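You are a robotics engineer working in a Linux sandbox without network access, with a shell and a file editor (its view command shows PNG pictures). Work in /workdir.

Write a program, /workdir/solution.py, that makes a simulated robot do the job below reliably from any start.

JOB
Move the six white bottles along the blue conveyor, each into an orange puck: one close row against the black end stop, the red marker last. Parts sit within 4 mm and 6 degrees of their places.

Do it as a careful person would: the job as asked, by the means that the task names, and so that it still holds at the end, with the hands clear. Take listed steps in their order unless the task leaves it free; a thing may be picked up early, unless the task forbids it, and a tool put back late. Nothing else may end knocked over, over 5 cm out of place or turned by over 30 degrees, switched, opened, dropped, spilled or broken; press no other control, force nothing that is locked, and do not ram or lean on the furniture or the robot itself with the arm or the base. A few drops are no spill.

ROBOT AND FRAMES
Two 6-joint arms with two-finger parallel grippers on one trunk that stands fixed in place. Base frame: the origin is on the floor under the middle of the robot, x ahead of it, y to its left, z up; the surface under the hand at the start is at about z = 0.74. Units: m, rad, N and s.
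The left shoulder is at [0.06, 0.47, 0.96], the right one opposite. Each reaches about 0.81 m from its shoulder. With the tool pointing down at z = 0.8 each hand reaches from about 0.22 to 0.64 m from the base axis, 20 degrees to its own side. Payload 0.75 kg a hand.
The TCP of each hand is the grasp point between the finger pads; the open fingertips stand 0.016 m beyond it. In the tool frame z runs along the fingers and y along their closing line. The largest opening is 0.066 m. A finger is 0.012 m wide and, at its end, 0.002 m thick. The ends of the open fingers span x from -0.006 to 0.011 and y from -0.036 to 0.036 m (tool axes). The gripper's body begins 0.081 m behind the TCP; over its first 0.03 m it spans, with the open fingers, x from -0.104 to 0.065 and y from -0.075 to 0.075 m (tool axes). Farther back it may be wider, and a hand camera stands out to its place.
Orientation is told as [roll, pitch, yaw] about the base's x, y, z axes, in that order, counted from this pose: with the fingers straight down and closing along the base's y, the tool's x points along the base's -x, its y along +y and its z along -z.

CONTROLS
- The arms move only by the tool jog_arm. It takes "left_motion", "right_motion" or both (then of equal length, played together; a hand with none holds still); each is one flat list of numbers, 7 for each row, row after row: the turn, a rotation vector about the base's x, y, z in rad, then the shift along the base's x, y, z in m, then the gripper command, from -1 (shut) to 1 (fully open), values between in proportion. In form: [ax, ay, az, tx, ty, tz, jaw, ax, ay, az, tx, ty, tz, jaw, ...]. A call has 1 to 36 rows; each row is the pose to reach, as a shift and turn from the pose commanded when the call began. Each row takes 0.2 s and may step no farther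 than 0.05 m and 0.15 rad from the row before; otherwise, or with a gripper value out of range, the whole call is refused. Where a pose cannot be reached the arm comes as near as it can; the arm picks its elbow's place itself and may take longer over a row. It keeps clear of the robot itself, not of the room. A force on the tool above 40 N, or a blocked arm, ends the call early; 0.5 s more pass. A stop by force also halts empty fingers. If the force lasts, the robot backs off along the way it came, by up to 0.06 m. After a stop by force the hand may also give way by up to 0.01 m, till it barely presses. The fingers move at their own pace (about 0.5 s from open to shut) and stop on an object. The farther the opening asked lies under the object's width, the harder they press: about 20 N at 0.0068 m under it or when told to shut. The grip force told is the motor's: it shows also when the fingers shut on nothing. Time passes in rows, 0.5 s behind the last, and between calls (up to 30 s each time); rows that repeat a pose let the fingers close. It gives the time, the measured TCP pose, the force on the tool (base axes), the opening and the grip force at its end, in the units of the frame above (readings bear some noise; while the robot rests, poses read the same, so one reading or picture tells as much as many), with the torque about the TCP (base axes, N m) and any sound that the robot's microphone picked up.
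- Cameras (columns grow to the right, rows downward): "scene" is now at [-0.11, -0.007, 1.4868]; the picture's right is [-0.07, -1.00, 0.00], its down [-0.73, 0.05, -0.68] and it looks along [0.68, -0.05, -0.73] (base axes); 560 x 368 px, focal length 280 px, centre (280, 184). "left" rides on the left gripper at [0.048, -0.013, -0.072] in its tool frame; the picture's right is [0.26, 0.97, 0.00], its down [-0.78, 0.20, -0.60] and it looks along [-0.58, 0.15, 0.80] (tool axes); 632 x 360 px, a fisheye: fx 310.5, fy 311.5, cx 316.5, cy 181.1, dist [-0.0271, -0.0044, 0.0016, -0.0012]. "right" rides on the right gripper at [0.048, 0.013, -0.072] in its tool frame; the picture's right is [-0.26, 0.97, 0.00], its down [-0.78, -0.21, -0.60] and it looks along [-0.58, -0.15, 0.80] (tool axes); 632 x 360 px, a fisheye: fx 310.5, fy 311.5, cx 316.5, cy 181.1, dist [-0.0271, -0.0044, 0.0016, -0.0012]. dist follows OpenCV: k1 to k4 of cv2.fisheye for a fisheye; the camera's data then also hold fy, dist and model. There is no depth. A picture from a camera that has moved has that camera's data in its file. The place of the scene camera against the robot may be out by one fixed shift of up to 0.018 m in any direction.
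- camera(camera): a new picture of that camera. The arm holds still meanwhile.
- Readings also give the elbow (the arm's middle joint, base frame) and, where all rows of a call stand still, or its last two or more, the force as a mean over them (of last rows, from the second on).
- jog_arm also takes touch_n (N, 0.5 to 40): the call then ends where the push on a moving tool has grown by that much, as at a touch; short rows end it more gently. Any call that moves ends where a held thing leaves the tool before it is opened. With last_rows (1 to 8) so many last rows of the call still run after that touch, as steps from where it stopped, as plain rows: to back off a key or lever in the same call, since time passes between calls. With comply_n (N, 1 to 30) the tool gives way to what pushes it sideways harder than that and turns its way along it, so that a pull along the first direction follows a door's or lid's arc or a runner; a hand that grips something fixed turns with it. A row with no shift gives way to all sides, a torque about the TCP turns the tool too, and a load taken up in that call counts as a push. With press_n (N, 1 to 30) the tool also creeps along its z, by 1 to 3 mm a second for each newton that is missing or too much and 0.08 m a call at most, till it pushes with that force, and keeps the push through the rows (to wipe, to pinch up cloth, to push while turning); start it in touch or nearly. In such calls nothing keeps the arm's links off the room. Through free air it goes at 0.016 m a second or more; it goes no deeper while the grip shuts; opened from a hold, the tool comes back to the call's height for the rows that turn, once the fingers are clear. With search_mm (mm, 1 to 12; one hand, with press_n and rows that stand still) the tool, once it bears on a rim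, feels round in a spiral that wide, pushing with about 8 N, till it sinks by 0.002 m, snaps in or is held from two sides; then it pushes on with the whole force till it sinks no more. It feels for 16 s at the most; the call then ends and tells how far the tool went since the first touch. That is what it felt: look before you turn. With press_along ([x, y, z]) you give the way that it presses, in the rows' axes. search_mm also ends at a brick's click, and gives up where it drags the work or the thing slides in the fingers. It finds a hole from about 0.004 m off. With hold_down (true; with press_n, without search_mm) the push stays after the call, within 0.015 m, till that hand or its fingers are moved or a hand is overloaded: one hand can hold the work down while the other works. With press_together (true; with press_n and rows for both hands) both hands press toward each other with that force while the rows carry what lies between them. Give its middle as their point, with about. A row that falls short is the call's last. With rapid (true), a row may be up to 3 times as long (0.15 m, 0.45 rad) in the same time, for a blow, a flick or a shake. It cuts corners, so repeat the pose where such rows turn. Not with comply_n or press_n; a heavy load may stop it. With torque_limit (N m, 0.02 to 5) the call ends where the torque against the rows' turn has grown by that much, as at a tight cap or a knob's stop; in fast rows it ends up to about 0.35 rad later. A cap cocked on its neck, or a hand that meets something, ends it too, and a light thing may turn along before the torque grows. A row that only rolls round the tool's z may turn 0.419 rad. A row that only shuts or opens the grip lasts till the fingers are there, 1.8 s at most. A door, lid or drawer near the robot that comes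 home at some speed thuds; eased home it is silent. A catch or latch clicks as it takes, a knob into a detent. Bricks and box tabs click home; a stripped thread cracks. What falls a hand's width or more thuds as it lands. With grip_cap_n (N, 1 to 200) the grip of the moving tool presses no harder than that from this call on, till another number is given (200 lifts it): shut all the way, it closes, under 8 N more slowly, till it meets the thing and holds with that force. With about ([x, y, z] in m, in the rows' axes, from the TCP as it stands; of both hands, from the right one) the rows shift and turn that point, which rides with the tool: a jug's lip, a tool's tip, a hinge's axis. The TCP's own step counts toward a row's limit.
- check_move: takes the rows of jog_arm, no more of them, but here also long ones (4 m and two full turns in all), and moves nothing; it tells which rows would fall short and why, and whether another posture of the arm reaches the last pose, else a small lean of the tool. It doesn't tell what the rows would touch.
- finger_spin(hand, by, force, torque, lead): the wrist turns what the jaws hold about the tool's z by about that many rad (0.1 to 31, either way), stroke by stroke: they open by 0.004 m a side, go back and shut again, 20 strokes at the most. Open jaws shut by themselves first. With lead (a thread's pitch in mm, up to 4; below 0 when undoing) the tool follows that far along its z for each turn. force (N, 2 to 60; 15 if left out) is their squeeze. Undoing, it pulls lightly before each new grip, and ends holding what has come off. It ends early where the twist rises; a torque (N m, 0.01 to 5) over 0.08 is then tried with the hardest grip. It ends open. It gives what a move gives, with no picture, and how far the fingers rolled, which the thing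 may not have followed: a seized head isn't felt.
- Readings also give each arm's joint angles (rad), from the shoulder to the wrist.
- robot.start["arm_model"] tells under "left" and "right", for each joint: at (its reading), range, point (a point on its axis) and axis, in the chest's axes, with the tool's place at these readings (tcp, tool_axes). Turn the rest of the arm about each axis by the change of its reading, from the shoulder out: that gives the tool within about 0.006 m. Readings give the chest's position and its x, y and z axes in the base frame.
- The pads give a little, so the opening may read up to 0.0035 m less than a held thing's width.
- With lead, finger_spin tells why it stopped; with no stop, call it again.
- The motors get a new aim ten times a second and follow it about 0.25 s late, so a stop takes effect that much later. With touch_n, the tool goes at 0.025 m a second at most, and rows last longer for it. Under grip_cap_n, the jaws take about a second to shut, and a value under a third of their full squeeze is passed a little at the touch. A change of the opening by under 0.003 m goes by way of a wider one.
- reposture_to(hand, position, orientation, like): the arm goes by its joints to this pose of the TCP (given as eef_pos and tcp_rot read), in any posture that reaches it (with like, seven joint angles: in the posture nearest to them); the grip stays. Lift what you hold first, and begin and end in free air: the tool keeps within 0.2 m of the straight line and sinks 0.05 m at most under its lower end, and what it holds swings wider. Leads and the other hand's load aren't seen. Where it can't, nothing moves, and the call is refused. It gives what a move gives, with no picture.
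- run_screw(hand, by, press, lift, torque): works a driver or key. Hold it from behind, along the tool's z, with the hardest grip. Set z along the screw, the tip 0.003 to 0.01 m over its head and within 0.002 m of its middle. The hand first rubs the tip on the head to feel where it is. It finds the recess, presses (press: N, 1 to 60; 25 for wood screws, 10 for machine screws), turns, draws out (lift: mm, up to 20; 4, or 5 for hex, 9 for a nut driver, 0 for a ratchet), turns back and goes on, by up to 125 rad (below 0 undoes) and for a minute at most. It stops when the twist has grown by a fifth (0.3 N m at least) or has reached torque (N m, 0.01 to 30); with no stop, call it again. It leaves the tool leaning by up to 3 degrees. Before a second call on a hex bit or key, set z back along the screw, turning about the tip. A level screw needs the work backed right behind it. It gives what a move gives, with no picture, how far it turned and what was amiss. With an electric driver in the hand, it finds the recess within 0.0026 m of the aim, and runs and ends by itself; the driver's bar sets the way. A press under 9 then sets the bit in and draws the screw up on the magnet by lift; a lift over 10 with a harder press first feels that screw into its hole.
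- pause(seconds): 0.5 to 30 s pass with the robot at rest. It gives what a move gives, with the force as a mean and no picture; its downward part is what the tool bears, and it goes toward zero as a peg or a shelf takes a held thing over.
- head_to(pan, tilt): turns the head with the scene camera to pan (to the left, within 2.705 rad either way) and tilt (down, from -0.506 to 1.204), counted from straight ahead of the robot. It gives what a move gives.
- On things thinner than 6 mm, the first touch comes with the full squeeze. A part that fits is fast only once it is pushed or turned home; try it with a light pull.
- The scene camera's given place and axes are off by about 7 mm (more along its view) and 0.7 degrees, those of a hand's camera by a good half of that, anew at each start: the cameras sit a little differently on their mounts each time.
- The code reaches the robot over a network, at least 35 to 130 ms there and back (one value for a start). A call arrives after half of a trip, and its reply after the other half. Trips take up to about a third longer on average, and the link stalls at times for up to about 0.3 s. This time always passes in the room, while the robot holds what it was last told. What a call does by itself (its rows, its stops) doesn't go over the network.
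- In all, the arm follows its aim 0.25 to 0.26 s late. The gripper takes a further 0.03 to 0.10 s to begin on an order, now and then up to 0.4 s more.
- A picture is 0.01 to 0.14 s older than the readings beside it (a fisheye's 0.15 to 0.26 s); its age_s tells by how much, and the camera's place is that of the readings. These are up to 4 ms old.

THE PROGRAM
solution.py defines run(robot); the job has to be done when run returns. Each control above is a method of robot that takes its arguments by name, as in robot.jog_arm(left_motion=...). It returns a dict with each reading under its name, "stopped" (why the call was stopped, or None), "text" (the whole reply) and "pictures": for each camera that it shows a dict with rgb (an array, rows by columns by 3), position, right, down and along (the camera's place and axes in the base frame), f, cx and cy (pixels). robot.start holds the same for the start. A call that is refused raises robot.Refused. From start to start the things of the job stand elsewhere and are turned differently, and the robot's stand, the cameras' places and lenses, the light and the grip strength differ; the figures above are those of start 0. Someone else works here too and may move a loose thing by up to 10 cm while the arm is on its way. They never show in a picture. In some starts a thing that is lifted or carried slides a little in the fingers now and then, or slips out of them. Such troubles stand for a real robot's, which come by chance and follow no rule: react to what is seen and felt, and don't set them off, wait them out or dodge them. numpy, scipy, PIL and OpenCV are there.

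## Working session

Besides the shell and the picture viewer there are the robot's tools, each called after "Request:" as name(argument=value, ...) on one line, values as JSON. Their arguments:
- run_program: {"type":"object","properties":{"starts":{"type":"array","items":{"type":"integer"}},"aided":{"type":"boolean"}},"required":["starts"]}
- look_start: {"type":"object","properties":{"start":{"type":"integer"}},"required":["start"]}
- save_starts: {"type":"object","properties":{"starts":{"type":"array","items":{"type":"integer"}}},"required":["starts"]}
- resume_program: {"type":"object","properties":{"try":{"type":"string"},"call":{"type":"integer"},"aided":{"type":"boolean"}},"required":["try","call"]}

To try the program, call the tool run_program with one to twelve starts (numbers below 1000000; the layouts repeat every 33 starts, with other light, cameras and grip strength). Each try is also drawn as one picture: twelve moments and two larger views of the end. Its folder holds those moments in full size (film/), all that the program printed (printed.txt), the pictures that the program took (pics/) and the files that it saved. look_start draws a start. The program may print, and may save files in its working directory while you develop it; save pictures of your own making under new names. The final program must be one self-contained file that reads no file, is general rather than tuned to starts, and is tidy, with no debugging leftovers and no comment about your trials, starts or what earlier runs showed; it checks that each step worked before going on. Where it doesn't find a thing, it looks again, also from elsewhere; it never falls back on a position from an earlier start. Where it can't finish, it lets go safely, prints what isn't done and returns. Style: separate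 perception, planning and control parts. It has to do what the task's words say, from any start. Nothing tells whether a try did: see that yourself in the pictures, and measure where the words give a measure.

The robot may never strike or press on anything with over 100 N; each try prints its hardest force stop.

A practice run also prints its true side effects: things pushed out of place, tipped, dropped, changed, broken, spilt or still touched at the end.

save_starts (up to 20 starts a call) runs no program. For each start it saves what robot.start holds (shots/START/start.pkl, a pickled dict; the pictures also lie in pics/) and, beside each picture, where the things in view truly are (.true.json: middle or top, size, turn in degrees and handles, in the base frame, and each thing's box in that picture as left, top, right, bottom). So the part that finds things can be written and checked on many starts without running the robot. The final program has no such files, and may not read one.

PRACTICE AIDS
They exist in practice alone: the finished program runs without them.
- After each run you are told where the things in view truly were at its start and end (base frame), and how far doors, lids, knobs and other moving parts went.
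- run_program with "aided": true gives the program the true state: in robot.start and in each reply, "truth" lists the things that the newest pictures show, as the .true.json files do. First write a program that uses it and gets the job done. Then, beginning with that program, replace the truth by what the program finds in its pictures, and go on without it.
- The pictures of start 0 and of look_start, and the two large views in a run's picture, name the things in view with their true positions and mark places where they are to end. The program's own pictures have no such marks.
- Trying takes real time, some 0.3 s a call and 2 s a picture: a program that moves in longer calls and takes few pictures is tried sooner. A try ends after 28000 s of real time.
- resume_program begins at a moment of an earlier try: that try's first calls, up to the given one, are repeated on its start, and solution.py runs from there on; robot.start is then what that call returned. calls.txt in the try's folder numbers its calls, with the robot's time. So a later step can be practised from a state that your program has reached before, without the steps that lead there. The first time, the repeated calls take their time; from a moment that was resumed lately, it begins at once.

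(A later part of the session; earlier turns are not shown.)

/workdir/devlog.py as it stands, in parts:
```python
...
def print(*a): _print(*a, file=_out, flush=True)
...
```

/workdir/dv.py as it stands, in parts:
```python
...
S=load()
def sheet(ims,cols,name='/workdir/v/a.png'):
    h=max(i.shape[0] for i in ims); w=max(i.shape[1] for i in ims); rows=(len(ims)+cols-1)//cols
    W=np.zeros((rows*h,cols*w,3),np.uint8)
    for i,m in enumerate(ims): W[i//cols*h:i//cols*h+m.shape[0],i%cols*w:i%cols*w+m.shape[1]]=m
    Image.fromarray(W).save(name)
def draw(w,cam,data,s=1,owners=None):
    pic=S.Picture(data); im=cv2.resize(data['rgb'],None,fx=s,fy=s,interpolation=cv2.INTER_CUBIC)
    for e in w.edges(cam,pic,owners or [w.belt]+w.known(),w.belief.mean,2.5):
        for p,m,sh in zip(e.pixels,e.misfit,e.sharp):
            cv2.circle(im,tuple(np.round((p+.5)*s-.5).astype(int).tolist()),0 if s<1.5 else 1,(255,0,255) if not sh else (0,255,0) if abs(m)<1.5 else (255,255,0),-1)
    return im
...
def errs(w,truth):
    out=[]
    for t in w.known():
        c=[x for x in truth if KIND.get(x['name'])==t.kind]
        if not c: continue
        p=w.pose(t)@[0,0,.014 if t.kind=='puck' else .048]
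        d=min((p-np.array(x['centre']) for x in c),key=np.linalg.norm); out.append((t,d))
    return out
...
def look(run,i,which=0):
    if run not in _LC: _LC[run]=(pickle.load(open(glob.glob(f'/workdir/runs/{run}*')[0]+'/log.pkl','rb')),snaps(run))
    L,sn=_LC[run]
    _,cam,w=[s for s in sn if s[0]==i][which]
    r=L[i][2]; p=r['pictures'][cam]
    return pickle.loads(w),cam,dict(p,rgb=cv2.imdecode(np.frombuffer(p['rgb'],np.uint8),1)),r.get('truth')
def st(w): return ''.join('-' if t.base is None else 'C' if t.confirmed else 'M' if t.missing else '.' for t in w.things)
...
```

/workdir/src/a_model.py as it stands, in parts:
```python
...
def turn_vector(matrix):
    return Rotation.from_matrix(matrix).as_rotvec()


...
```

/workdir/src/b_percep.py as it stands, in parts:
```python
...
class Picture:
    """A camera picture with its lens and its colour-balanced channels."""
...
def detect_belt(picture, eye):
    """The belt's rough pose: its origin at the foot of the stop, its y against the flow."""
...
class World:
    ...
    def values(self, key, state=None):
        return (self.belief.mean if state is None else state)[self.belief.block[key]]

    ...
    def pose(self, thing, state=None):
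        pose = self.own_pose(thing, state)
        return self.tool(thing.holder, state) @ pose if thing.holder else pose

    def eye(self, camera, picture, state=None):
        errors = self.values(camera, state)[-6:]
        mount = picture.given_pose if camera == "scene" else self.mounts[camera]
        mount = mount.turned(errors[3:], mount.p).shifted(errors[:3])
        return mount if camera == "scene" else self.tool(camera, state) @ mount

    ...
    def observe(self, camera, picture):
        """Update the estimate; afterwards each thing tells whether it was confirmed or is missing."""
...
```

Request:
run_program(starts=[5,9,12,13,14,15,16,17], aided=true)

```text
start 5: the program ran to its end; ended at 797 s after 504 calls; force stops 0; side effects: none; picture: runs/011_start5/film.png
truly, at the start (base frame, m): orange puck middle [0.328, -0.246, 0.754], turned 24.0 degrees; white bottle middle [0.567, 0.135, 0.85], turned -62.0 degrees; orange puck middle [0.493, -0.184, 0.754], turned -81.0 degrees; white bottle middle [0.564, 0.187, 0.85], turned -53.0 degrees; orange puck middle [0.341, 0.046, 0.754], turned -147.0 degrees; white bottle middle [0.566, 0.239, 0.85], turned -60.0 degrees; orange puck middle [0.415, -0.079, 0.754], turned -114.0 degrees; white bottle middle [0.564, 0.291, 0.85], turned -112.0 degrees; orange puck middle [0.497, 0.041, 0.754], turned -73.0 degrees; white bottle middle [0.565, 0.343, 0.85], turned -90.0 degrees; orange puck middle [0.419, 0.178, 0.754], turned 20.0 degrees; white bottle middle [0.567, 0.395, 0.85], turned -61.0 degrees; red lot marker middle [0.451, 0.257, 0.788], turned -172.0 degrees; leaflet middle [0.744, -0.065, 0.873], turned -94.0 degrees
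truly, at the end (base frame, m): orange puck middle [0.565, -0.365, 0.816], turned 57.0 degrees; white bottle middle [0.565, -0.366, 0.856], turned -112.0 degrees; orange puck middle [0.566, -0.314, 0.816], turned -121.0 degrees; white bottle middle [0.567, -0.314, 0.856], turned -88.0 degrees; orange puck middle [0.566, -0.213, 0.816], turned 112.0 degrees; white bottle middle [0.565, -0.263, 0.856], turned -118.0 degrees; orange puck middle [0.566, -0.263, 0.816], turned -119.0 degrees; white bottle middle [0.567, -0.212, 0.856], turned -148.0 degrees; orange puck middle [0.566, -0.163, 0.816], turned -120.0 degrees; white bottle middle [0.566, -0.162, 0.856], turned -156.0 degrees; orange puck middle [0.565, -0.113, 0.816], turned -25.0 degrees; white bottle middle [0.566, -0.114, 0.856], turned -106.0 degrees; red lot marker middle [0.566, -0.063, 0.85], turned -169.0 degrees; leaflet middle [0.744, -0.065, 0.873], turned -94.0 degrees
done

start 9: the program ran to its end; ended at 627 s after 361 calls; force stops 0; side effects: none; picture: runs/011_start9/film.png
truly, at the start (base frame, m): orange puck middle [0.395, -0.342, 0.754], turned 51.0 degrees; white bottle middle [0.557, 0.124, 0.85], turned 166.0 degrees; orange puck middle [0.368, -0.163, 0.754], turned -37.0 degrees; white bottle middle [0.564, 0.187, 0.85], turned -53.0 degrees; orange puck middle [0.486, -0.094, 0.754], turned 168.0 degrees; white bottle middle [0.566, 0.239, 0.85], turned -60.0 degrees; orange puck middle [0.347, -0.064, 0.754], turned -178.0 degrees; white bottle middle [0.564, 0.291, 0.85], turned -112.0 degrees; orange puck middle [0.461, 0.07, 0.754], turned 159.0 degrees; white bottle middle [0.565, 0.343, 0.85], turned -90.0 degrees; orange puck middle [0.355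, 0.144, 0.754], turned -21.0 degrees; white bottle middle [0.567, 0.395, 0.85], turned -61.0 degrees; red lot marker middle [0.451, 0.249, 0.788], turned -30.0 degrees
truly, at the end (base frame, m): orange puck middle [0.565, -0.365, 0.816], turned 102.0 degrees; white bottle middle [0.565, -0.366, 0.856], turned 102.0 degrees; orange puck middle [0.566, -0.315, 0.816], turned -35.0 degrees; white bottle middle [0.567, -0.315, 0.856], turned -106.0 degrees; orange puck middle [0.564, -0.215, 0.816], turned 111.0 degrees; white bottle middle [0.564, -0.266, 0.856], turned -114.0 degrees; orange puck middle [0.564, -0.265, 0.816], turned 170.0 degrees; white bottle middle [0.565, -0.215, 0.856], turned -159.0 degrees; orange puck middle [0.564, -0.165, 0.816], turned 72.0 degrees; white bottle middle [0.565, -0.165, 0.856], turned -154.0 degrees; orange puck middle [0.565, -0.114, 0.816], turned -115.0 degrees; white bottle middle [0.565, -0.115, 0.856], turned -114.0 degrees; red lot marker middle [0.565, -0.064, 0.85], turned -27.0 degrees
done

start 12: the program ran to its end; ended at 623 s after 376 calls; force stops 0; side effects: none; picture: runs/011_start12/film.png
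truly, at the start (base frame, m): orange puck middle [0.294, -0.204, 0.754], turned -94.0 degrees; white bottle middle [0.567, 0.135, 0.85], turned -62.0 degrees; orange puck middle [0.439, -0.115, 0.754], turned -64.0 degrees; white bottle middle [0.564, 0.187, 0.85], turned -53.0 degrees; orange puck middle [0.327, -0.079, 0.754], turned 39.0 degrees; white bottle middle [0.566, 0.239, 0.85], turned -60.0 degrees; orange puck middle [0.446, -0.037, 0.754], turned 178.0 degrees; white bottle middle [0.564, 0.291, 0.85], turned -112.0 degrees; orange puck middle [0.453, 0.048, 0.754], turned 117.0 degrees; white bottle middle [0.565, 0.343, 0.85], turned -90.0 degrees; orange puck middle [0.467, 0.161, 0.754], turned -90.0 degrees; white bottle middle [0.567, 0.395, 0.85], turned -61.0 degrees; red lot marker middle [0.274, 0.158, 0.788], turned 122.0 degrees
truly, at the end (base frame, m): orange puck middle [0.565, -0.365, 0.816], turned -72.0 degrees; white bottle middle [0.565, -0.365, 0.856], turned -130.0 degrees; orange puck middle [0.564, -0.265, 0.816], turned -54.0 degrees; white bottle middle [0.567, -0.315, 0.856], turned -117.0 degrees; orange puck middle [0.567, -0.315, 0.816], turned 31.0 degrees; white bottle middle [0.565, -0.265, 0.856], turned -134.0 degrees; orange puck middle [0.567, -0.215, 0.816], turned -150.0 degrees; white bottle middle [0.567, -0.215, 0.856], turned -171.0 degrees; orange puck middle [0.564, -0.165, 0.816], turned 29.0 degrees; white bottle middle [0.565, -0.166, 0.856], turned -157.0 degrees; orange puck middle [0.565, -0.114, 0.816], turned -127.0 degrees; white bottle middle [0.565, -0.114, 0.856], turned -119.0 degrees; red lot marker middle [0.566, -0.064, 0.85], turned 53.0 degrees
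done

start 13: the program ran to its end; ended at 550 s after 320 calls; force stops 6, the hardest at 56 N; side effects: pk puck4 is still touched; picture: runs/011_start13/film.png
truly, at the start (base frame, m): orange puck middle [0.325, -0.205, 0.754], turned 139.0 degrees; white bottle middle [0.564, 0.132, 0.85], turned 132.0 degrees; orange puck middle [0.336, -0.042, 0.754], turned -104.0 degrees; white bottle middle [0.558, 0.204, 0.85], turned 105.0 degrees; orange puck middle [0.442, -0.027, 0.754], turned -2.0 degrees; white bottle middle [0.566, 0.289, 0.85], turned -60.0 degrees; orange puck middle [0.433, 0.041, 0.754], turned -86.0 degrees; white bottle middle [0.564, 0.341, 0.85], turned -112.0 degrees; orange puck middle [0.336, 0.049, 0.754], turned 12.0 degrees; white bottle middle [0.565, 0.393, 0.85], turned -90.0 degrees; orange puck middle [0.432, 0.13, 0.754], turned 95.0 degrees; white bottle middle [0.567, 0.445, 0.85], turned -61.0 degrees; red lot marker middle [0.329, 0.198, 0.788], turned -131.0 degrees
truly, at the end (base frame, m): orange puck middle [0.308, -0.207, 0.754], turned 144.0 degrees; white bottle middle [0.572, 0.185, 0.824], turned 152.0 degrees; orange puck middle [0.336, -0.042, 0.754], turned -104.0 degrees; white bottle middle [0.556, 0.248, 0.85], turned 139.0 degrees; orange puck middle [0.449, -0.059, 0.754], turned -9.0 degrees; white bottle middle [0.566, 0.289, 0.85], turned -60.0 degrees; orange puck middle [0.433, 0.041, 0.754], turned -86.0 degrees; white bottle middle [0.564, 0.341, 0.85], turned -112.0 degrees; orange puck middle [0.326, -0.549, 1.115], turned -63.0 degrees; white bottle middle [0.565, 0.393, 0.85], turned -90.0 degrees; orange puck middle [0.432, 0.13, 0.754], turned 95.0 degrees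; white bottle middle [0.567, 0.445, 0.85], turned -61.0 degrees; red lot marker middle [0.329, 0.198, 0.788], turned -131.0 degrees
done

start 14: the program ran to its end; ended at 519 s after 296 calls; force stops 0; side effects: none; picture: runs/011_start14/film.png
truly, at the start (base frame, m): orange puck middle [0.386, -0.409, 0.754], turned 133.0 degrees; white bottle middle [0.56, 0.011, 0.85], turned -52.0 degrees; orange puck middle [0.403, -0.319, 0.754], turned -163.0 degrees; white bottle middle [0.559, 0.072, 0.85], turned -163.0 degrees; orange puck middle [0.457, -0.166, 0.754], turned -1.0 degrees; white bottle middle [0.566, 0.139, 0.85], turned -60.0 degrees; orange puck middle [0.363, 0.013, 0.754], turned -85.0 degrees; white bottle middle [0.564, 0.191, 0.85], turned -112.0 degrees; orange puck middle [0.499, -0.073, 0.754], turned -66.0 degrees; white bottle middle [0.565, 0.243, 0.85], turned -90.0 degrees; orange puck middle [0.466, 0.089, 0.754], turned -77.0 degrees; white bottle middle [0.567, 0.295, 0.85], turned -61.0 degrees; red lot marker middle [0.351, 0.146, 0.788], turned -53.0 degrees
truly, at the end (base frame, m): orange puck middle [0.566, -0.465, 0.816], turned -165.0 degrees; white bottle middle [0.566, -0.465, 0.856], turned -75.0 degrees; orange puck middle [0.565, -0.416, 0.816], turned -140.0 degrees; white bottle middle [0.565, -0.416, 0.856], turned 125.0 degrees; orange puck middle [0.564, -0.365, 0.816], turned 33.0 degrees; white bottle middle [0.565, -0.366, 0.856], turned -130.0 degrees; orange puck middle [0.566, -0.314, 0.816], turned 173.0 degrees; white bottle middle [0.566, -0.315, 0.856], turned -172.0 degrees; orange puck middle [0.564, -0.265, 0.816], turned -103.0 degrees; white bottle middle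 [0.565, -0.264, 0.856], turned -137.0 degrees; orange puck middle [0.566, -0.214, 0.816], turned -163.0 degrees; white bottle middle [0.566, -0.214, 0.856], turned -128.0 degrees; red lot marker middle [0.566, -0.164, 0.85], turned -116.0 degrees
done

start 15: the program ran to its end; ended at 689 s after 413 calls; force stops 0; side effects: none; picture: runs/011_start15/film.png
truly, at the start (base frame, m): orange puck middle [0.414, -0.268, 0.754], turned 166.0 degrees; white bottle middle [0.567, 0.135, 0.85], turned -62.0 degrees; orange puck middle [0.477, -0.17, 0.754], turned 33.0 degrees; white bottle middle [0.564, 0.187, 0.85], turned -53.0 degrees; orange puck middle [0.501, -0.072, 0.754], turned -38.0 degrees; white bottle middle [0.566, 0.239, 0.85], turned -60.0 degrees; orange puck middle [0.415, 0.0, 0.754], turned 85.0 degrees; white bottle middle [0.564, 0.291, 0.85], turned -112.0 degrees; orange puck middle [0.502, 0.059, 0.754], turned -68.0 degrees; white bottle middle [0.565, 0.343, 0.85], turned -90.0 degrees; orange puck middle [0.335, 0.058, 0.754], turned 159.0 degrees; white bottle middle [0.567, 0.395, 0.85], turned -61.0 degrees; red lot marker middle [0.482, 0.189, 0.788], turned -154.0 degrees
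truly, at the end (base frame, m): orange puck middle [0.566, -0.365, 0.816], turned -152.0 degrees; white bottle middle [0.566, -0.366, 0.856], turned -119.0 degrees; orange puck middle [0.565, -0.316, 0.816], turned 86.0 degrees; white bottle middle [0.564, -0.316, 0.856], turned -118.0 degrees; orange puck middle [0.563, -0.217, 0.816], turned -78.0 degrees; white bottle middle [0.567, -0.266, 0.856], turned -125.0 degrees; orange puck middle [0.566, -0.266, 0.816], turned -6.0 degrees; white bottle middle [0.563, -0.217, 0.856], turned -167.0 degrees; orange puck middle [0.567, -0.116, 0.816], turned -117.0 degrees; white bottle middle [0.567, -0.166, 0.856], turned -167.0 degrees; orange puck middle [0.567, -0.166, 0.816], turned 139.0 degrees; white bottle middle [0.567, -0.115, 0.856], turned -117.0 degrees; red lot marker middle [0.566, -0.066, 0.85], turned -145.0 degrees; leaflet middle [0.733, 0.011, 0.873], turned -89.0 degrees
done

start 16: the program ran to its end; ended at 773 s after 479 calls; force stops 0; side effects: none; picture: runs/011_start16/film.png
truly, at the start (base frame, m): orange puck middle [0.452, -0.264, 0.754], turned 116.0 degrees; white bottle middle [0.567, 0.135, 0.85], turned -62.0 degrees; orange puck middle [0.355, -0.189, 0.754], turned 154.0 degrees; white bottle middle [0.564, 0.187, 0.85], turned -53.0 degrees; orange puck middle [0.45, -0.109, 0.754], turned -4.0 degrees; white bottle middle [0.566, 0.239, 0.85], turned -60.0 degrees; orange puck middle [0.309, -0.053, 0.754], turned -153.0 degrees; white bottle middle [0.564, 0.291, 0.85], turned -112.0 degrees; orange puck middle [0.407, 0.079, 0.754], turned 100.0 degrees; white bottle middle [0.565, 0.343, 0.85], turned -90.0 degrees; orange puck middle [0.443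, 0.279, 0.754], turned 174.0 degrees; white bottle middle [0.567, 0.395, 0.85], turned -61.0 degrees; red lot marker middle [0.333, 0.247, 0.788], turned -83.0 degrees
truly, at the end (base frame, m): orange puck middle [0.565, -0.314, 0.816], turned 136.0 degrees; white bottle middle [0.566, -0.365, 0.856], turned -123.0 degrees; orange puck middle [0.566, -0.365, 0.816], turned -178.0 degrees; white bottle middle [0.566, -0.315, 0.856], turned -112.0 degrees; orange puck middle [0.566, -0.214, 0.816], turned -70.0 degrees; white bottle middle [0.566, -0.264, 0.856], turned -138.0 degrees; orange puck middle [0.566, -0.264, 0.816], turned -160.0 degrees; white bottle middle [0.566, -0.215, 0.856], turned -168.0 degrees; orange puck middle [0.565, -0.165, 0.816], turned 8.0 degrees; white bottle middle [0.566, -0.165, 0.856], turned -147.0 degrees; orange puck middle [0.565, -0.115, 0.816], turned 138.0 degrees; white bottle middle [0.566, -0.115, 0.856], turned -116.0 degrees; red lot marker middle [0.566, -0.065, 0.85], turned -129.0 degrees
done

start 17: the program ran to its end; ended at 618 s after 367 calls; force stops 0; side effects: none; picture: runs/011_start17/film.png
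truly, at the start (base frame, m): orange puck middle [0.354, -0.179, 0.754], turned 67.0 degrees; white bottle middle [0.568, 0.223, 0.85], turned -17.0 degrees; orange puck middle [0.43, -0.087, 0.754], turned -165.0 degrees; white bottle middle [0.564, 0.287, 0.85], turned -53.0 degrees; orange puck middle [0.437, 0.025, 0.754], turned 48.0 degrees; white bottle middle [0.566, 0.339, 0.85], turned -60.0 degrees; orange puck middle [0.315, 0.124, 0.754], turned -61.0 degrees; white bottle middle [0.564, 0.391, 0.85], turned -112.0 degrees; orange puck middle [0.504, 0.182, 0.754], turned -124.0 degrees; white bottle middle [0.565, 0.443, 0.85], turned -90.0 degrees; orange puck middle [0.467, 0.33, 0.754], turned -139.0 degrees; white bottle middle [0.567, 0.495, 0.85], turned -61.0 degrees; red lot marker middle [0.336, 0.361, 0.788], turned -67.0 degrees
truly, at the end (base frame, m): orange puck middle [0.565, -0.265, 0.816], turned 98.0 degrees; white bottle middle [0.565, -0.266, 0.856], turned -81.0 degrees; orange puck middle [0.565, -0.216, 0.816], turned -165.0 degrees; white bottle middle [0.565, -0.216, 0.856], turned -129.0 degrees; orange puck middle [0.565, -0.166, 0.816], turned -40.0 degrees; white bottle middle [0.566, -0.166, 0.856], turned -130.0 degrees; orange puck middle [0.565, -0.117, 0.816], turned -177.0 degrees; white bottle middle [0.565, -0.116, 0.856], turned -169.0 degrees; orange puck middle [0.565, -0.065, 0.816], turned -163.0 degrees; white bottle middle [0.564, -0.065, 0.856], turned 174.0 degrees; orange puck middle [0.565, -0.016, 0.816], turned 171.0 degrees; white bottle middle [0.564, -0.017, 0.856], turned -77.0 degrees; red lot marker middle [0.565, 0.036, 0.85], turned -127.0 degrees; leaflet middle [0.776, -0.017, 0.873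], turned -79.0 degrees
done
```

```bash
cd /workdir; cut -c1-190 runs/011_start13/out.txt | head -120; grep -c Trouble runs/011_*/out.txt; grep "SHIFT\|ROW" runs/011_*/out.txt | cut -c1-260
```

```text
   5 look scene CCCCCCCCCCCC- [613.9, -342.4]
   7 look left .......M...M- [614.2, -342.3]
   9 look left ..CC.MCM..MM- [638.9, -340.5]
   12 look right MCCC.MCC..CC- [652.3, -343.0]
   14 look right M....M......- [652.3, -343.0]
   17 look left MCCC.CM....M- [654.7, -351.1]
   19 look left MMCCMCCM...M- [653.8, -350.8]
   22 look right MCM.CMCC..CM- [663.2, -352.3]
   24 look right M.C..MC....M- [659.9, -348.7]
   29 look scene CCCCCCCCCCCC- [661.7, -348.2]
   31 look left .......M..M.- [661.7, -348.2]
   33 look left ....M..MMMM.- [661.7, -348.2]
   36 look right ...MMM.MMMM.- [662.0, -347.1]
   38 look right ...MMM.MMMM.- [662.0, -347.1]
   40 look right .M.MMMCMMMM.- [661.2, -348.0]
   42 look right .C.CMM.MMMM.- [662.7, -348.4]
   45 look left MMC.CC.MMMMM- [662.9, -348.2]
   47 look left MMCM.C.MMMMM- [662.9, -348.2]
   49 look left MMCC...MMMMM- [662.7, -348.1]
49 puck 6 [419.5, -23.6, 740.0] -> ('right', [664.3, -299.3, 802.0], -302.3, 1.06, [51.0, -14.0, 20.0])
   52 look right MC..M.CMMMCM- [663.7, -348.9]
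   trim [1.0, -2.0, -2.1] [-0.6, 0.6, -0.7] 1 
   gripped 0.0484 29.3 true [442, -27, 754] t0 err [-21.7, 2.9, 0.0]
   STOPPED 56 stopped in row 11 (right hand): the force on the tool passed its limit at 40 N (the readings are from after the stop); the commanded pose is now the measured one
Trouble: the right arm stopped in row 11 (right hand): the force on the tool passed its limit at 40 N (the readings are from after the stop); the commanded pose is now the measured one
   62 look right M...M..MMM.M- [663.7, -348.9]
   held True shift [4.5, 0.0, 13.4] turn [0.0, -0.2, -0.0] lean 0.2 true [449, -58, 754] t0 err [-20.1, 3.8, -1.1]
   guide [-1.8, 0.7, -0.0] true [448, -58, 759] t0 err [-19.7, 3.7, -2.0] [-1.3, 0.1, -5.0]
   guide [-0.1, -1.4, -0.0] true [449, -59, 754] t0 err [-20.8, 3.4, -1.5] [-1.5, -0.1, 3.1]
   67 look right MC..M.CMMM.C- [664.8, -349.4]
   placed true [449, -59, 754] t0 err [-21.1, 3.3, -0.0] off [-2.1, -0.7, -0.0]
   70 look left M..MCCCMMM..- [664.7, -349.4]
   72 look left M.CMCCMMMM..- [664.6, -349.2]
   74 look left M.MMM.CMMM..- [663.9, -349.1]
   76 look left MCMMCC.MMM..- [663.6, -349.1]
   78 look left M.MM...MMMMM- [663.2, -349.5]
   80 look left M.CC...MMMMM- [663.3, -349.3]
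   82 look left M......MMMMM- [663.1, -349.2]
   84 look left MC.CC.MMMMMM- [663.3, -349.1]
   86 look left M.....MMMMMM- [663.3, -349.1]
   88 look left MC.CCCCMMMMM- [660.8, -349.1]
   93 look scene CCCCCCCCMCCC- [660.9, -349.6]
   95 look left .......MM.M.- [660.9, -349.6]
   97 look left ..M....MM.MM- [660.4, -349.6]
   100 look right ..MMM..MM.MM- [661.6, -350.0]
   102 look right ..MMM..MM.MM- [661.6, -350.0]
   104 look right ..MMM.MMM.MM- [661.6, -350.0]
   106 look right ..MMC.CMM.MM- [661.7, -350.1]
   109 look left ..MC.CMMM.MM- [661.6, -350.1]
   111 look left MCMC.CMMM.MM- [661.6, -350.1]
   113 look left M.M..CMMM.MM- [661.5, -350.1]
113 puck 4 [312.4, 54.5, 740.0] -> ('right', [663.6, -301.3, 802.0], -304.3, 1.07, [64.0, -14.0, 20.0])
   116 look right C.CCCMCMC.MM- [664.3, -351.5]
   trim [-1.1, 0.9, 0.1] [-0.8, -0.7, -0.4] 1 
   gripped 0.0488 28.8 true [337, 50, 754] t0 err [-23.8, 2.1, -0.0]
   STOPPED 120 stopped in row 18 (right hand): the force on the tool passed its limit at 47 N (the readings are from after the stop); the commanded pose is now the measured one
Trouble: the right arm stopped in row 18 (right hand): the force on the tool passed its limit at 47 N (the readings are from after the stop); the commanded pose is now the measured one
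   STOPPED 125 stopped in row 7 (right hand): the force on the tool passed its limit at 56 N (the readings are from after the stop); the commanded pose is now the measured one
Trouble: the right arm stopped in row 7 (right hand): the force on the tool passed its limit at 56 N (the readings are from after the stop); the commanded pose is now the measured one
   131 look right .....M.M..MM- [664.3, -351.5]
   held True shift [0.8, -0.0, -7.4] turn [-0.1, 16.3, 0.0] lean 9.4 true [561, -87, 824] t13 err [-19.1, 8.4, 1.2]
   STOPPED 132 stopped in row 9 (right hand): the force on the tool passed its limit at 40 N (the readings are from after the stop); the commanded pose is now the measured one
Trouble: the right arm stopped in row 9 (right hand): the force on the tool passed its limit at 40 N (the readings are from after the stop); the commanded pose is now the measured one
   STOPPED 137 stopped in row 13 (right hand): the force on the tool passed its limit at 40 N (the readings are from after the stop); the commanded pose is now the measured one
Trouble: the right arm stopped in row 13 (right hand): the force on the tool passed its limit at 40 N (the readings are from after the stop); the commanded pose is now the measured one
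   143 look right CCC..M.M.MMM- [666.6, -352.5]
   held True shift [-3.6, -0.1, -11.5] turn [0.0, 5.1, -0.0] lean 3.4 true [528, -158, 827] t5 err [-19.4, 7.4, 2.4]
   145 look right CCCC.M.M.MMM- [666.9, -352.8]
   held True shift [-3.6, 0.0, -5.3] turn [0.1, 3.2, -0.1] lean 3.6 true [532, -154, 828] t3 err [-20.2, 6.6, 2.5]
   STOPPED 146 stopped in row 8 (right hand): the force on the tool passed its limit at 40 N (the readings are from after the stop); the commanded pose is now the measured one
Trouble: the right arm stopped in row 8 (right hand): the force on the tool passed its limit at 40 N (the readings are from after the stop); the commanded pose is now the measured one
   152 look right .....M.M.MMM- [667.0, -352.8]
   held False shift [0.0, 0.0, 0.0] turn [0.0, 0.0, 0.0] lean 0.1 true [477, -181, 767] t4 err [-17.2, 5.5, -0.2]
   154 look right .....M.M.MMM- [667.0, -352.8]
   held False shift [0.0, 0.0, 0.0] turn [0.0, 0.0, 0.0] lean 0.1 true [477, -180, 767] t5 err [-17.1, 4.6, -0.3]
   156 look right .....M.M.MMM- [667.0, -352.8]
   held False shift [0.0, 0.0, 0.0] turn [0.0, 0.0, 0.0] lean 0.4 true [478, -179, 768] t4 err [-17.2, 5.5, -0.4]
Trouble: puck 4 sits badly in the fingers
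   161 look right ..C..M.M.MMM- [667.2, -352.8]
   held False shift [0.0, 0.0, -0.1] turn [0.0, -0.1, -0.0] lean 0.5 true [431, -180, 767] t5 err [-18.5, 5.1, -1.4]
   163 look right ..C..M.M.MMM- [667.4, -353.0]
   held False shift [-0.0, 0.0, -0.1] turn [0.0, -0.0, -0.0] lean 0.5 true [434, -179, 772] t4 err [-18.9, 4.8, -1.1]
   165 look right ..C..M.M.MMM- [667.5, -353.1]
   held False shift [0.0, 0.0, -0.1] turn [0.0, -0.0, -0.0] lean 0.6 true [434, -180, 771] t3 err [-17.9, 4.9, -1.0]
Trouble: puck 4 sits badly in the fingers
   170 look right .....M.M.MMM- [667.5, -353.1]
   held False shift [0.0, 0.0, -0.0] turn [-0.0, 0.0, 0.0] lean 0.1 true [390, -181, 767] t4 err [-18.7, 5.2, -0.3]
   172 look right .....M.M.MMM- [667.4, -353.1]
   held False shift [0.0, -0.0, -0.0] turn [-0.0, 0.0, 0.0] lean 0.3 true [388, -180, 767] t4 err [-17.9, 4.5, -0.5]
   174 look right .....M.M.MMM- [667.4, -353.1]
   held False shift [0.0, -0.0, -0.0] turn [-0.0, 0.0, 0.0] lean 0.2 true [387, -179, 768] t4 err [-17.5, 5.4, -0.4]
Trouble: puck 4 sits badly in the fingers
   179 look right .CC..M.M.MMM- [667.5, -353.3]
   held False shift [0.0, 0.0, -0.1] turn [0.0, 0.0, -0.0] lean 2.8 true [357, -177, 784] t4 err [-18.4, 2.9, -0.9]
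   181 look right .....M.M.MMM- [667.5, -353.3]
   held False shift [0.0, 0.0, 0.0] turn [0.0, 0.0, 0.0] lean 2.8 true [352, -171, 784] t4 err [-19.2, 3.0, -0.9]
   183 look right .C...M.M.MMM- [667.5, -353.3]
   held False shift [-0.0, -0.0, 0.0] turn [-0.0, 0.0, 0.0] lean 3.0 true [352, -171, 784] t3 err [-18.9, 3.2, -0.7]
Trouble: puck 4 sits badly in the fingers
   188 look right .....MCM.MMM- [667.4, -353.3]
   held False shift [0.0, 0.0, -0.0] turn [-0.0, 0.0, 0.0] lean 2.6 true [320, -172, 782] t3 err [-20.0, 2.3, -2.0]
   190 look right .....MCM.MMM- [667.4, -353.3]
   held False shift [-0.0, -0.0, 0.0] turn [-0.0, 0.0, 0.0] lean 1.9 true [320, -171, 782] t2 err [-19.9, 2.5, -3.7]
   192 look right .....MCM.MMM- [667.4, -353.3]
   held False shift [-0.0, -0.0, 0.0] turn [-0.0, 0.0, 0.0] lean 2.0 true [320, -171, 782] t2 err [-20.0, 2.3, -3.9]
Trouble: puck 4 sits badly in the fingers
   197 look right .....MCM.MMM- [667.4, -353.3]
   held False shift [0.0, 0.0, -0.0] turn [0.0, -0.0, -0.0] lean 2.3 true [305, -174, 785] t3 err [-19.4, 1.5, -3.5]
   199 look right .....MCM.MMM- [667.4, -353.3]
   held False shift [-0.0, -0.0, 0.0] turn [-0.0, 0.0, 0.0] lean 2.6 true [306, -172, 786] t2 err [-19.4, 1.6, -4.1]
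   201 look right .....MCM.MMM- [667.4, -353.3]
   held False shift [0.0, -0.0, -0.0] turn [-0.0, 0.0, 0.0] lean 2.7 true [307, -171, 786] t2 err [-20.1, 1.5, -3.7]
Trouble: puck 4 sits badly in the fingers
   206 look right .....MCM.MMM- [667.4, -353.3]
   held False shift [0.0, 0.0, -0.0] turn [0.0, 0.0, -0.0] lean 2.4 true [305, -172, 785] t2 err [-20.1, 1.4, -3.1]
   208 look right .....MCM.MMM- [667.4, -353.3]
   held False shift [0.0, 0.0, -0.0] turn [0.0, 0.0, -0.0] lean 2.5 true [309, -169, 783] t2 err [-19.8, 1.3, -3.4]
   210 look right .....MCM.MMM- [667.4, -353.3]
   held False shift [0.0, 0.0, -0.0] turn [0.0, 0.0, -0.0] lean 2.8 true [309, -169, 783] t1 err [-19.6, 1.3, -3.3]
Trouble: puck 4 sits badly in the fingers
runs/011_start12/out.txt:4
runs/011_start13/out.txt:25
runs/011_start14/out.txt:1
runs/011_start15/out.txt:5
runs/011_start16/out.txt:12
runs/011_start17/out.txt:2
runs/011_start5/out.txt:13
runs/011_start9/out.txt:2
runs/011_start12/out.txt:   ROW [[-0.2, -0.2], [1.1, -0.6], [-1.1, -0.6], [1.1, -0.6], [-1.3, -1.4], [-0.8, -0.3], [1.3, -0.8]] [[0.5, -0.6], [2.3, -0.4], [0.1, -0.7], [1.9, -1.0], [-0.4, -1.6], [0.4, -0.2]]
runs/011_start14/out.txt:   ROW [[1.1, -0.4], [-0.3, -1.3], [-0.9, -0.7], [0.2, -0.3], [-0.9, -0.8], [0.3, -0.4], [1.3, -0.4]] [[1.1, -0.3], [0.4, -2.0], [-0.3, -1.3], [0.6, -0.7], [0.0, -0.5], [1.0, -0.6]]
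runs/011_start15/out.txt:   ROW [[0.2, -0.5], [-0.8, -0.8], [0.4, -1.6], [-3.0, -2.5], [1.1, -1.7], [1.0, -2.1], [1.0, -2.0]] [[1.0, -0.7], [-0.6, -1.5], [1.5, -1.5], [-2.1, -2.6], [2.3, -1.9], [1.4, -1.4]]
runs/011_start16/out.txt:   ROW [[0.6, 0.2], [0.1, 0.1], [0.4, -0.2], [0.6, -0.3], [-0.1, -0.8], [-0.1, -1.4], [0.9, -1.6]] [[1.2, -0.5], [1.2, -0.7], [1.3, -0.5], [0.9, -0.9], [1.2, -1.4], [1.2, -1.4]]
runs/011_start17/out.txt:   ROW [[0.3, -0.4], [-0.4, -1.1], [0.0, -1.5], [-0.3, -2.1], [-0.7, -1.0], [-0.3, -1.7], [0.3, 0.1]] [[0.3, -1.1], [0.0, -1.7], [1.0, -1.8], [0.2, -1.9], [-0.5, -0.8], [-0.4, -2.7]]
runs/011_start5/out.txt:   ROW [[-0.9, -0.8], [0.8, 0.8], [0.1, 0.8], [0.5, 1.0], [0.3, 0.9], [-0.2, 0.1], [0.6, -0.0]] [[-0.1, -1.4], [2.2, 0.5], [0.3, 0.5], [1.7, 1.2], [1.5, 0.8], [0.8, -0.6]]
runs/011_start9/out.txt:   ROW [[0.1, -0.0], [0.8, 0.2], [-1.2, -0.9], [-1.1, -1.0], [-1.2, -0.4], [-0.2, -0.4], [0.2, -0.2]] [[0.1, -0.6], [2.0, -0.3], [-0.7, -1.5], [0.3, -1.1], [-0.2, -1.4], [0.6, -1.3]]
```

View /workdir/runs/011_start13/film.png

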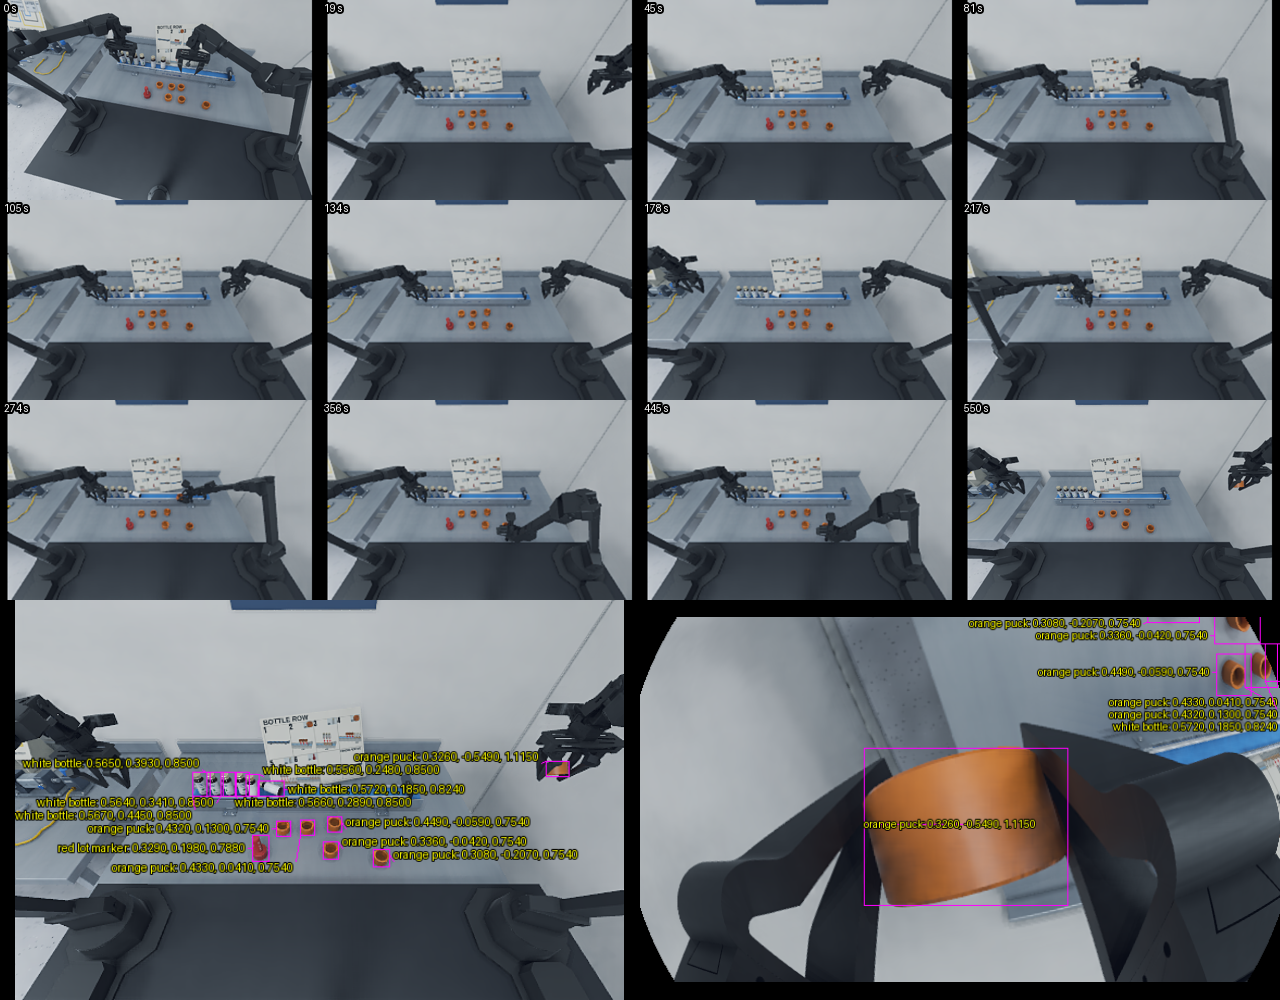

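```bash
cd /workdir && python3 snap.py 011_start13 && cat > t13.py <<'E'
from dv import *
ims=[]
for i in (5,7,9):
    w,cam,d,tr=look('011_start13',i); pic=S.Picture(d)
    if i==5:
        print(S.detect_belt(pic,w.eye(cam,pic)).p*1000)
    w.observe(cam,pic); print(st(w),w.pose(w.belt).p*1000,np.degrees(S.turn_vector(w.pose(w.belt).R)),w.values('scene')*1000)
    print([(t.name,(e*1000).round().tolist()) for t,e in errs(w,tr)])
    im=draw(w,cam,d,4 if i==5 else 1)
    ims.append(im[400:1000,600:1864] if i==5 else im)
sheet([ims[0],np.hstack(ims[1:])],1)
E
python3 t13.py; grep -h Trouble runs/011_start{5,9,12,14,15,16,17}/out.txt | sed 's/ [0-9]//' | sort | uniq -c
```

```text
done
011_start13 103 320 321
[ 607.2 -338.   802. ]
CCCCCCCCCCCC- [ 613.9 -342.4  802. ] [-0.   0.   0.2] [-4.3  4.5  8.9 -1.7 -2.1 -0. ]
[('marker', [38.0, 15.0, -0.0]), ('puck 1', [37.0, 9.0, -0.0]), ('puck 2', [39.0, 11.0, 0.0]), ('puck 3', [37.0, 11.0, -0.0]), ('puck 4', [37.0, 5.0, 0.0]), ('puck 5', [39.0, 9.0, -0.0]), ('puck 6', [39.0, 14.0, -0.0]), ('bottle 1', [48.0, 21.0, -0.0]), ('bottle 2', [49.0, 14.0, -0.0]), ('bottle 3', [48.0, 17.0, -0.0]), ('bottle 4', [47.0, 22.0, -0.0]), ('bottle 5', [48.0, 19.0, -0.0])]
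.......M...M- [ 614.2 -342.3  802. ] [-0.   0.   0.2] [-4.3  4.3  9.  -1.9 -2.   0.7]
[('marker', [37.0, 15.0, -0.0]), ('puck 1', [37.0, 9.0, -0.0]), ('puck 2', [39.0, 11.0, 0.0]), ('puck 3', [37.0, 11.0, -0.0]), ('puck 4', [37.0, 5.0, 0.0]), ('puck 5', [39.0, 9.0, -0.0]), ('puck 6', [39.0, 14.0, -0.0]), ('bottle 1', [48.0, 21.0, -0.0]), ('bottle 2', [49.0, 15.0, -0.0]), ('bottle 3', [48.0, 17.0, -0.0]), ('bottle 4', [47.0, 23.0, -0.0]), ('bottle 5', [48.0, 19.0, -0.0])]
..CC.MCM..MM- [ 638.9 -340.5  802. ] [-0.  -0.  -1.9] [ 15.   18.1   6.1   9.2 -16.5 -24. ]
[('marker', [76.0, 27.0, -0.0]), ('puck 1', [-38.0, 4.0, -0.0]), ('puck 2', [75.0, 20.0, -0.0]), ('puck 3', [-47.0, -17.0, -0.0]), ('puck 4', [63.0, 15.0, 0.0]), ('puck 5', [73.0, 17.0, -0.0]), ('puck 6', [55.0, -11.0, -0.0]), ('bottle 1', [97.0, -21.0, -0.0]), ('bottle 2', [91.0, 20.0, -0.0]), ('bottle 3', [93.0, 23.0, -0.0]), ('bottle 4', [97.0, -19.0, -0.0]), ('bottle 5', [96.0, 28.0, 0.0])]
      2 Trouble: bottle rests on something
      1 Trouble: marker is not where it was
      1 Trouble: puck is not where it was
     29 Trouble: the fingers did not get round bottle
      2 Trouble: the fingers did not get round puck
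      1 Trouble: the left arm stopped in row (left hand): the held thing left the tool; the commanded pose is now the measured one
      1 Trouble: the left arm stopped in row0 (left hand): the held thing left the tool; the commanded pose is now the measured one
      1 Trouble: the right arm stopped in row (right hand): the held thing left the tool; the commanded pose is now the measured one
      1 Trouble: the right arm stopped in row6 (right hand): the held thing left the tool; the commanded pose is now the measured one
```

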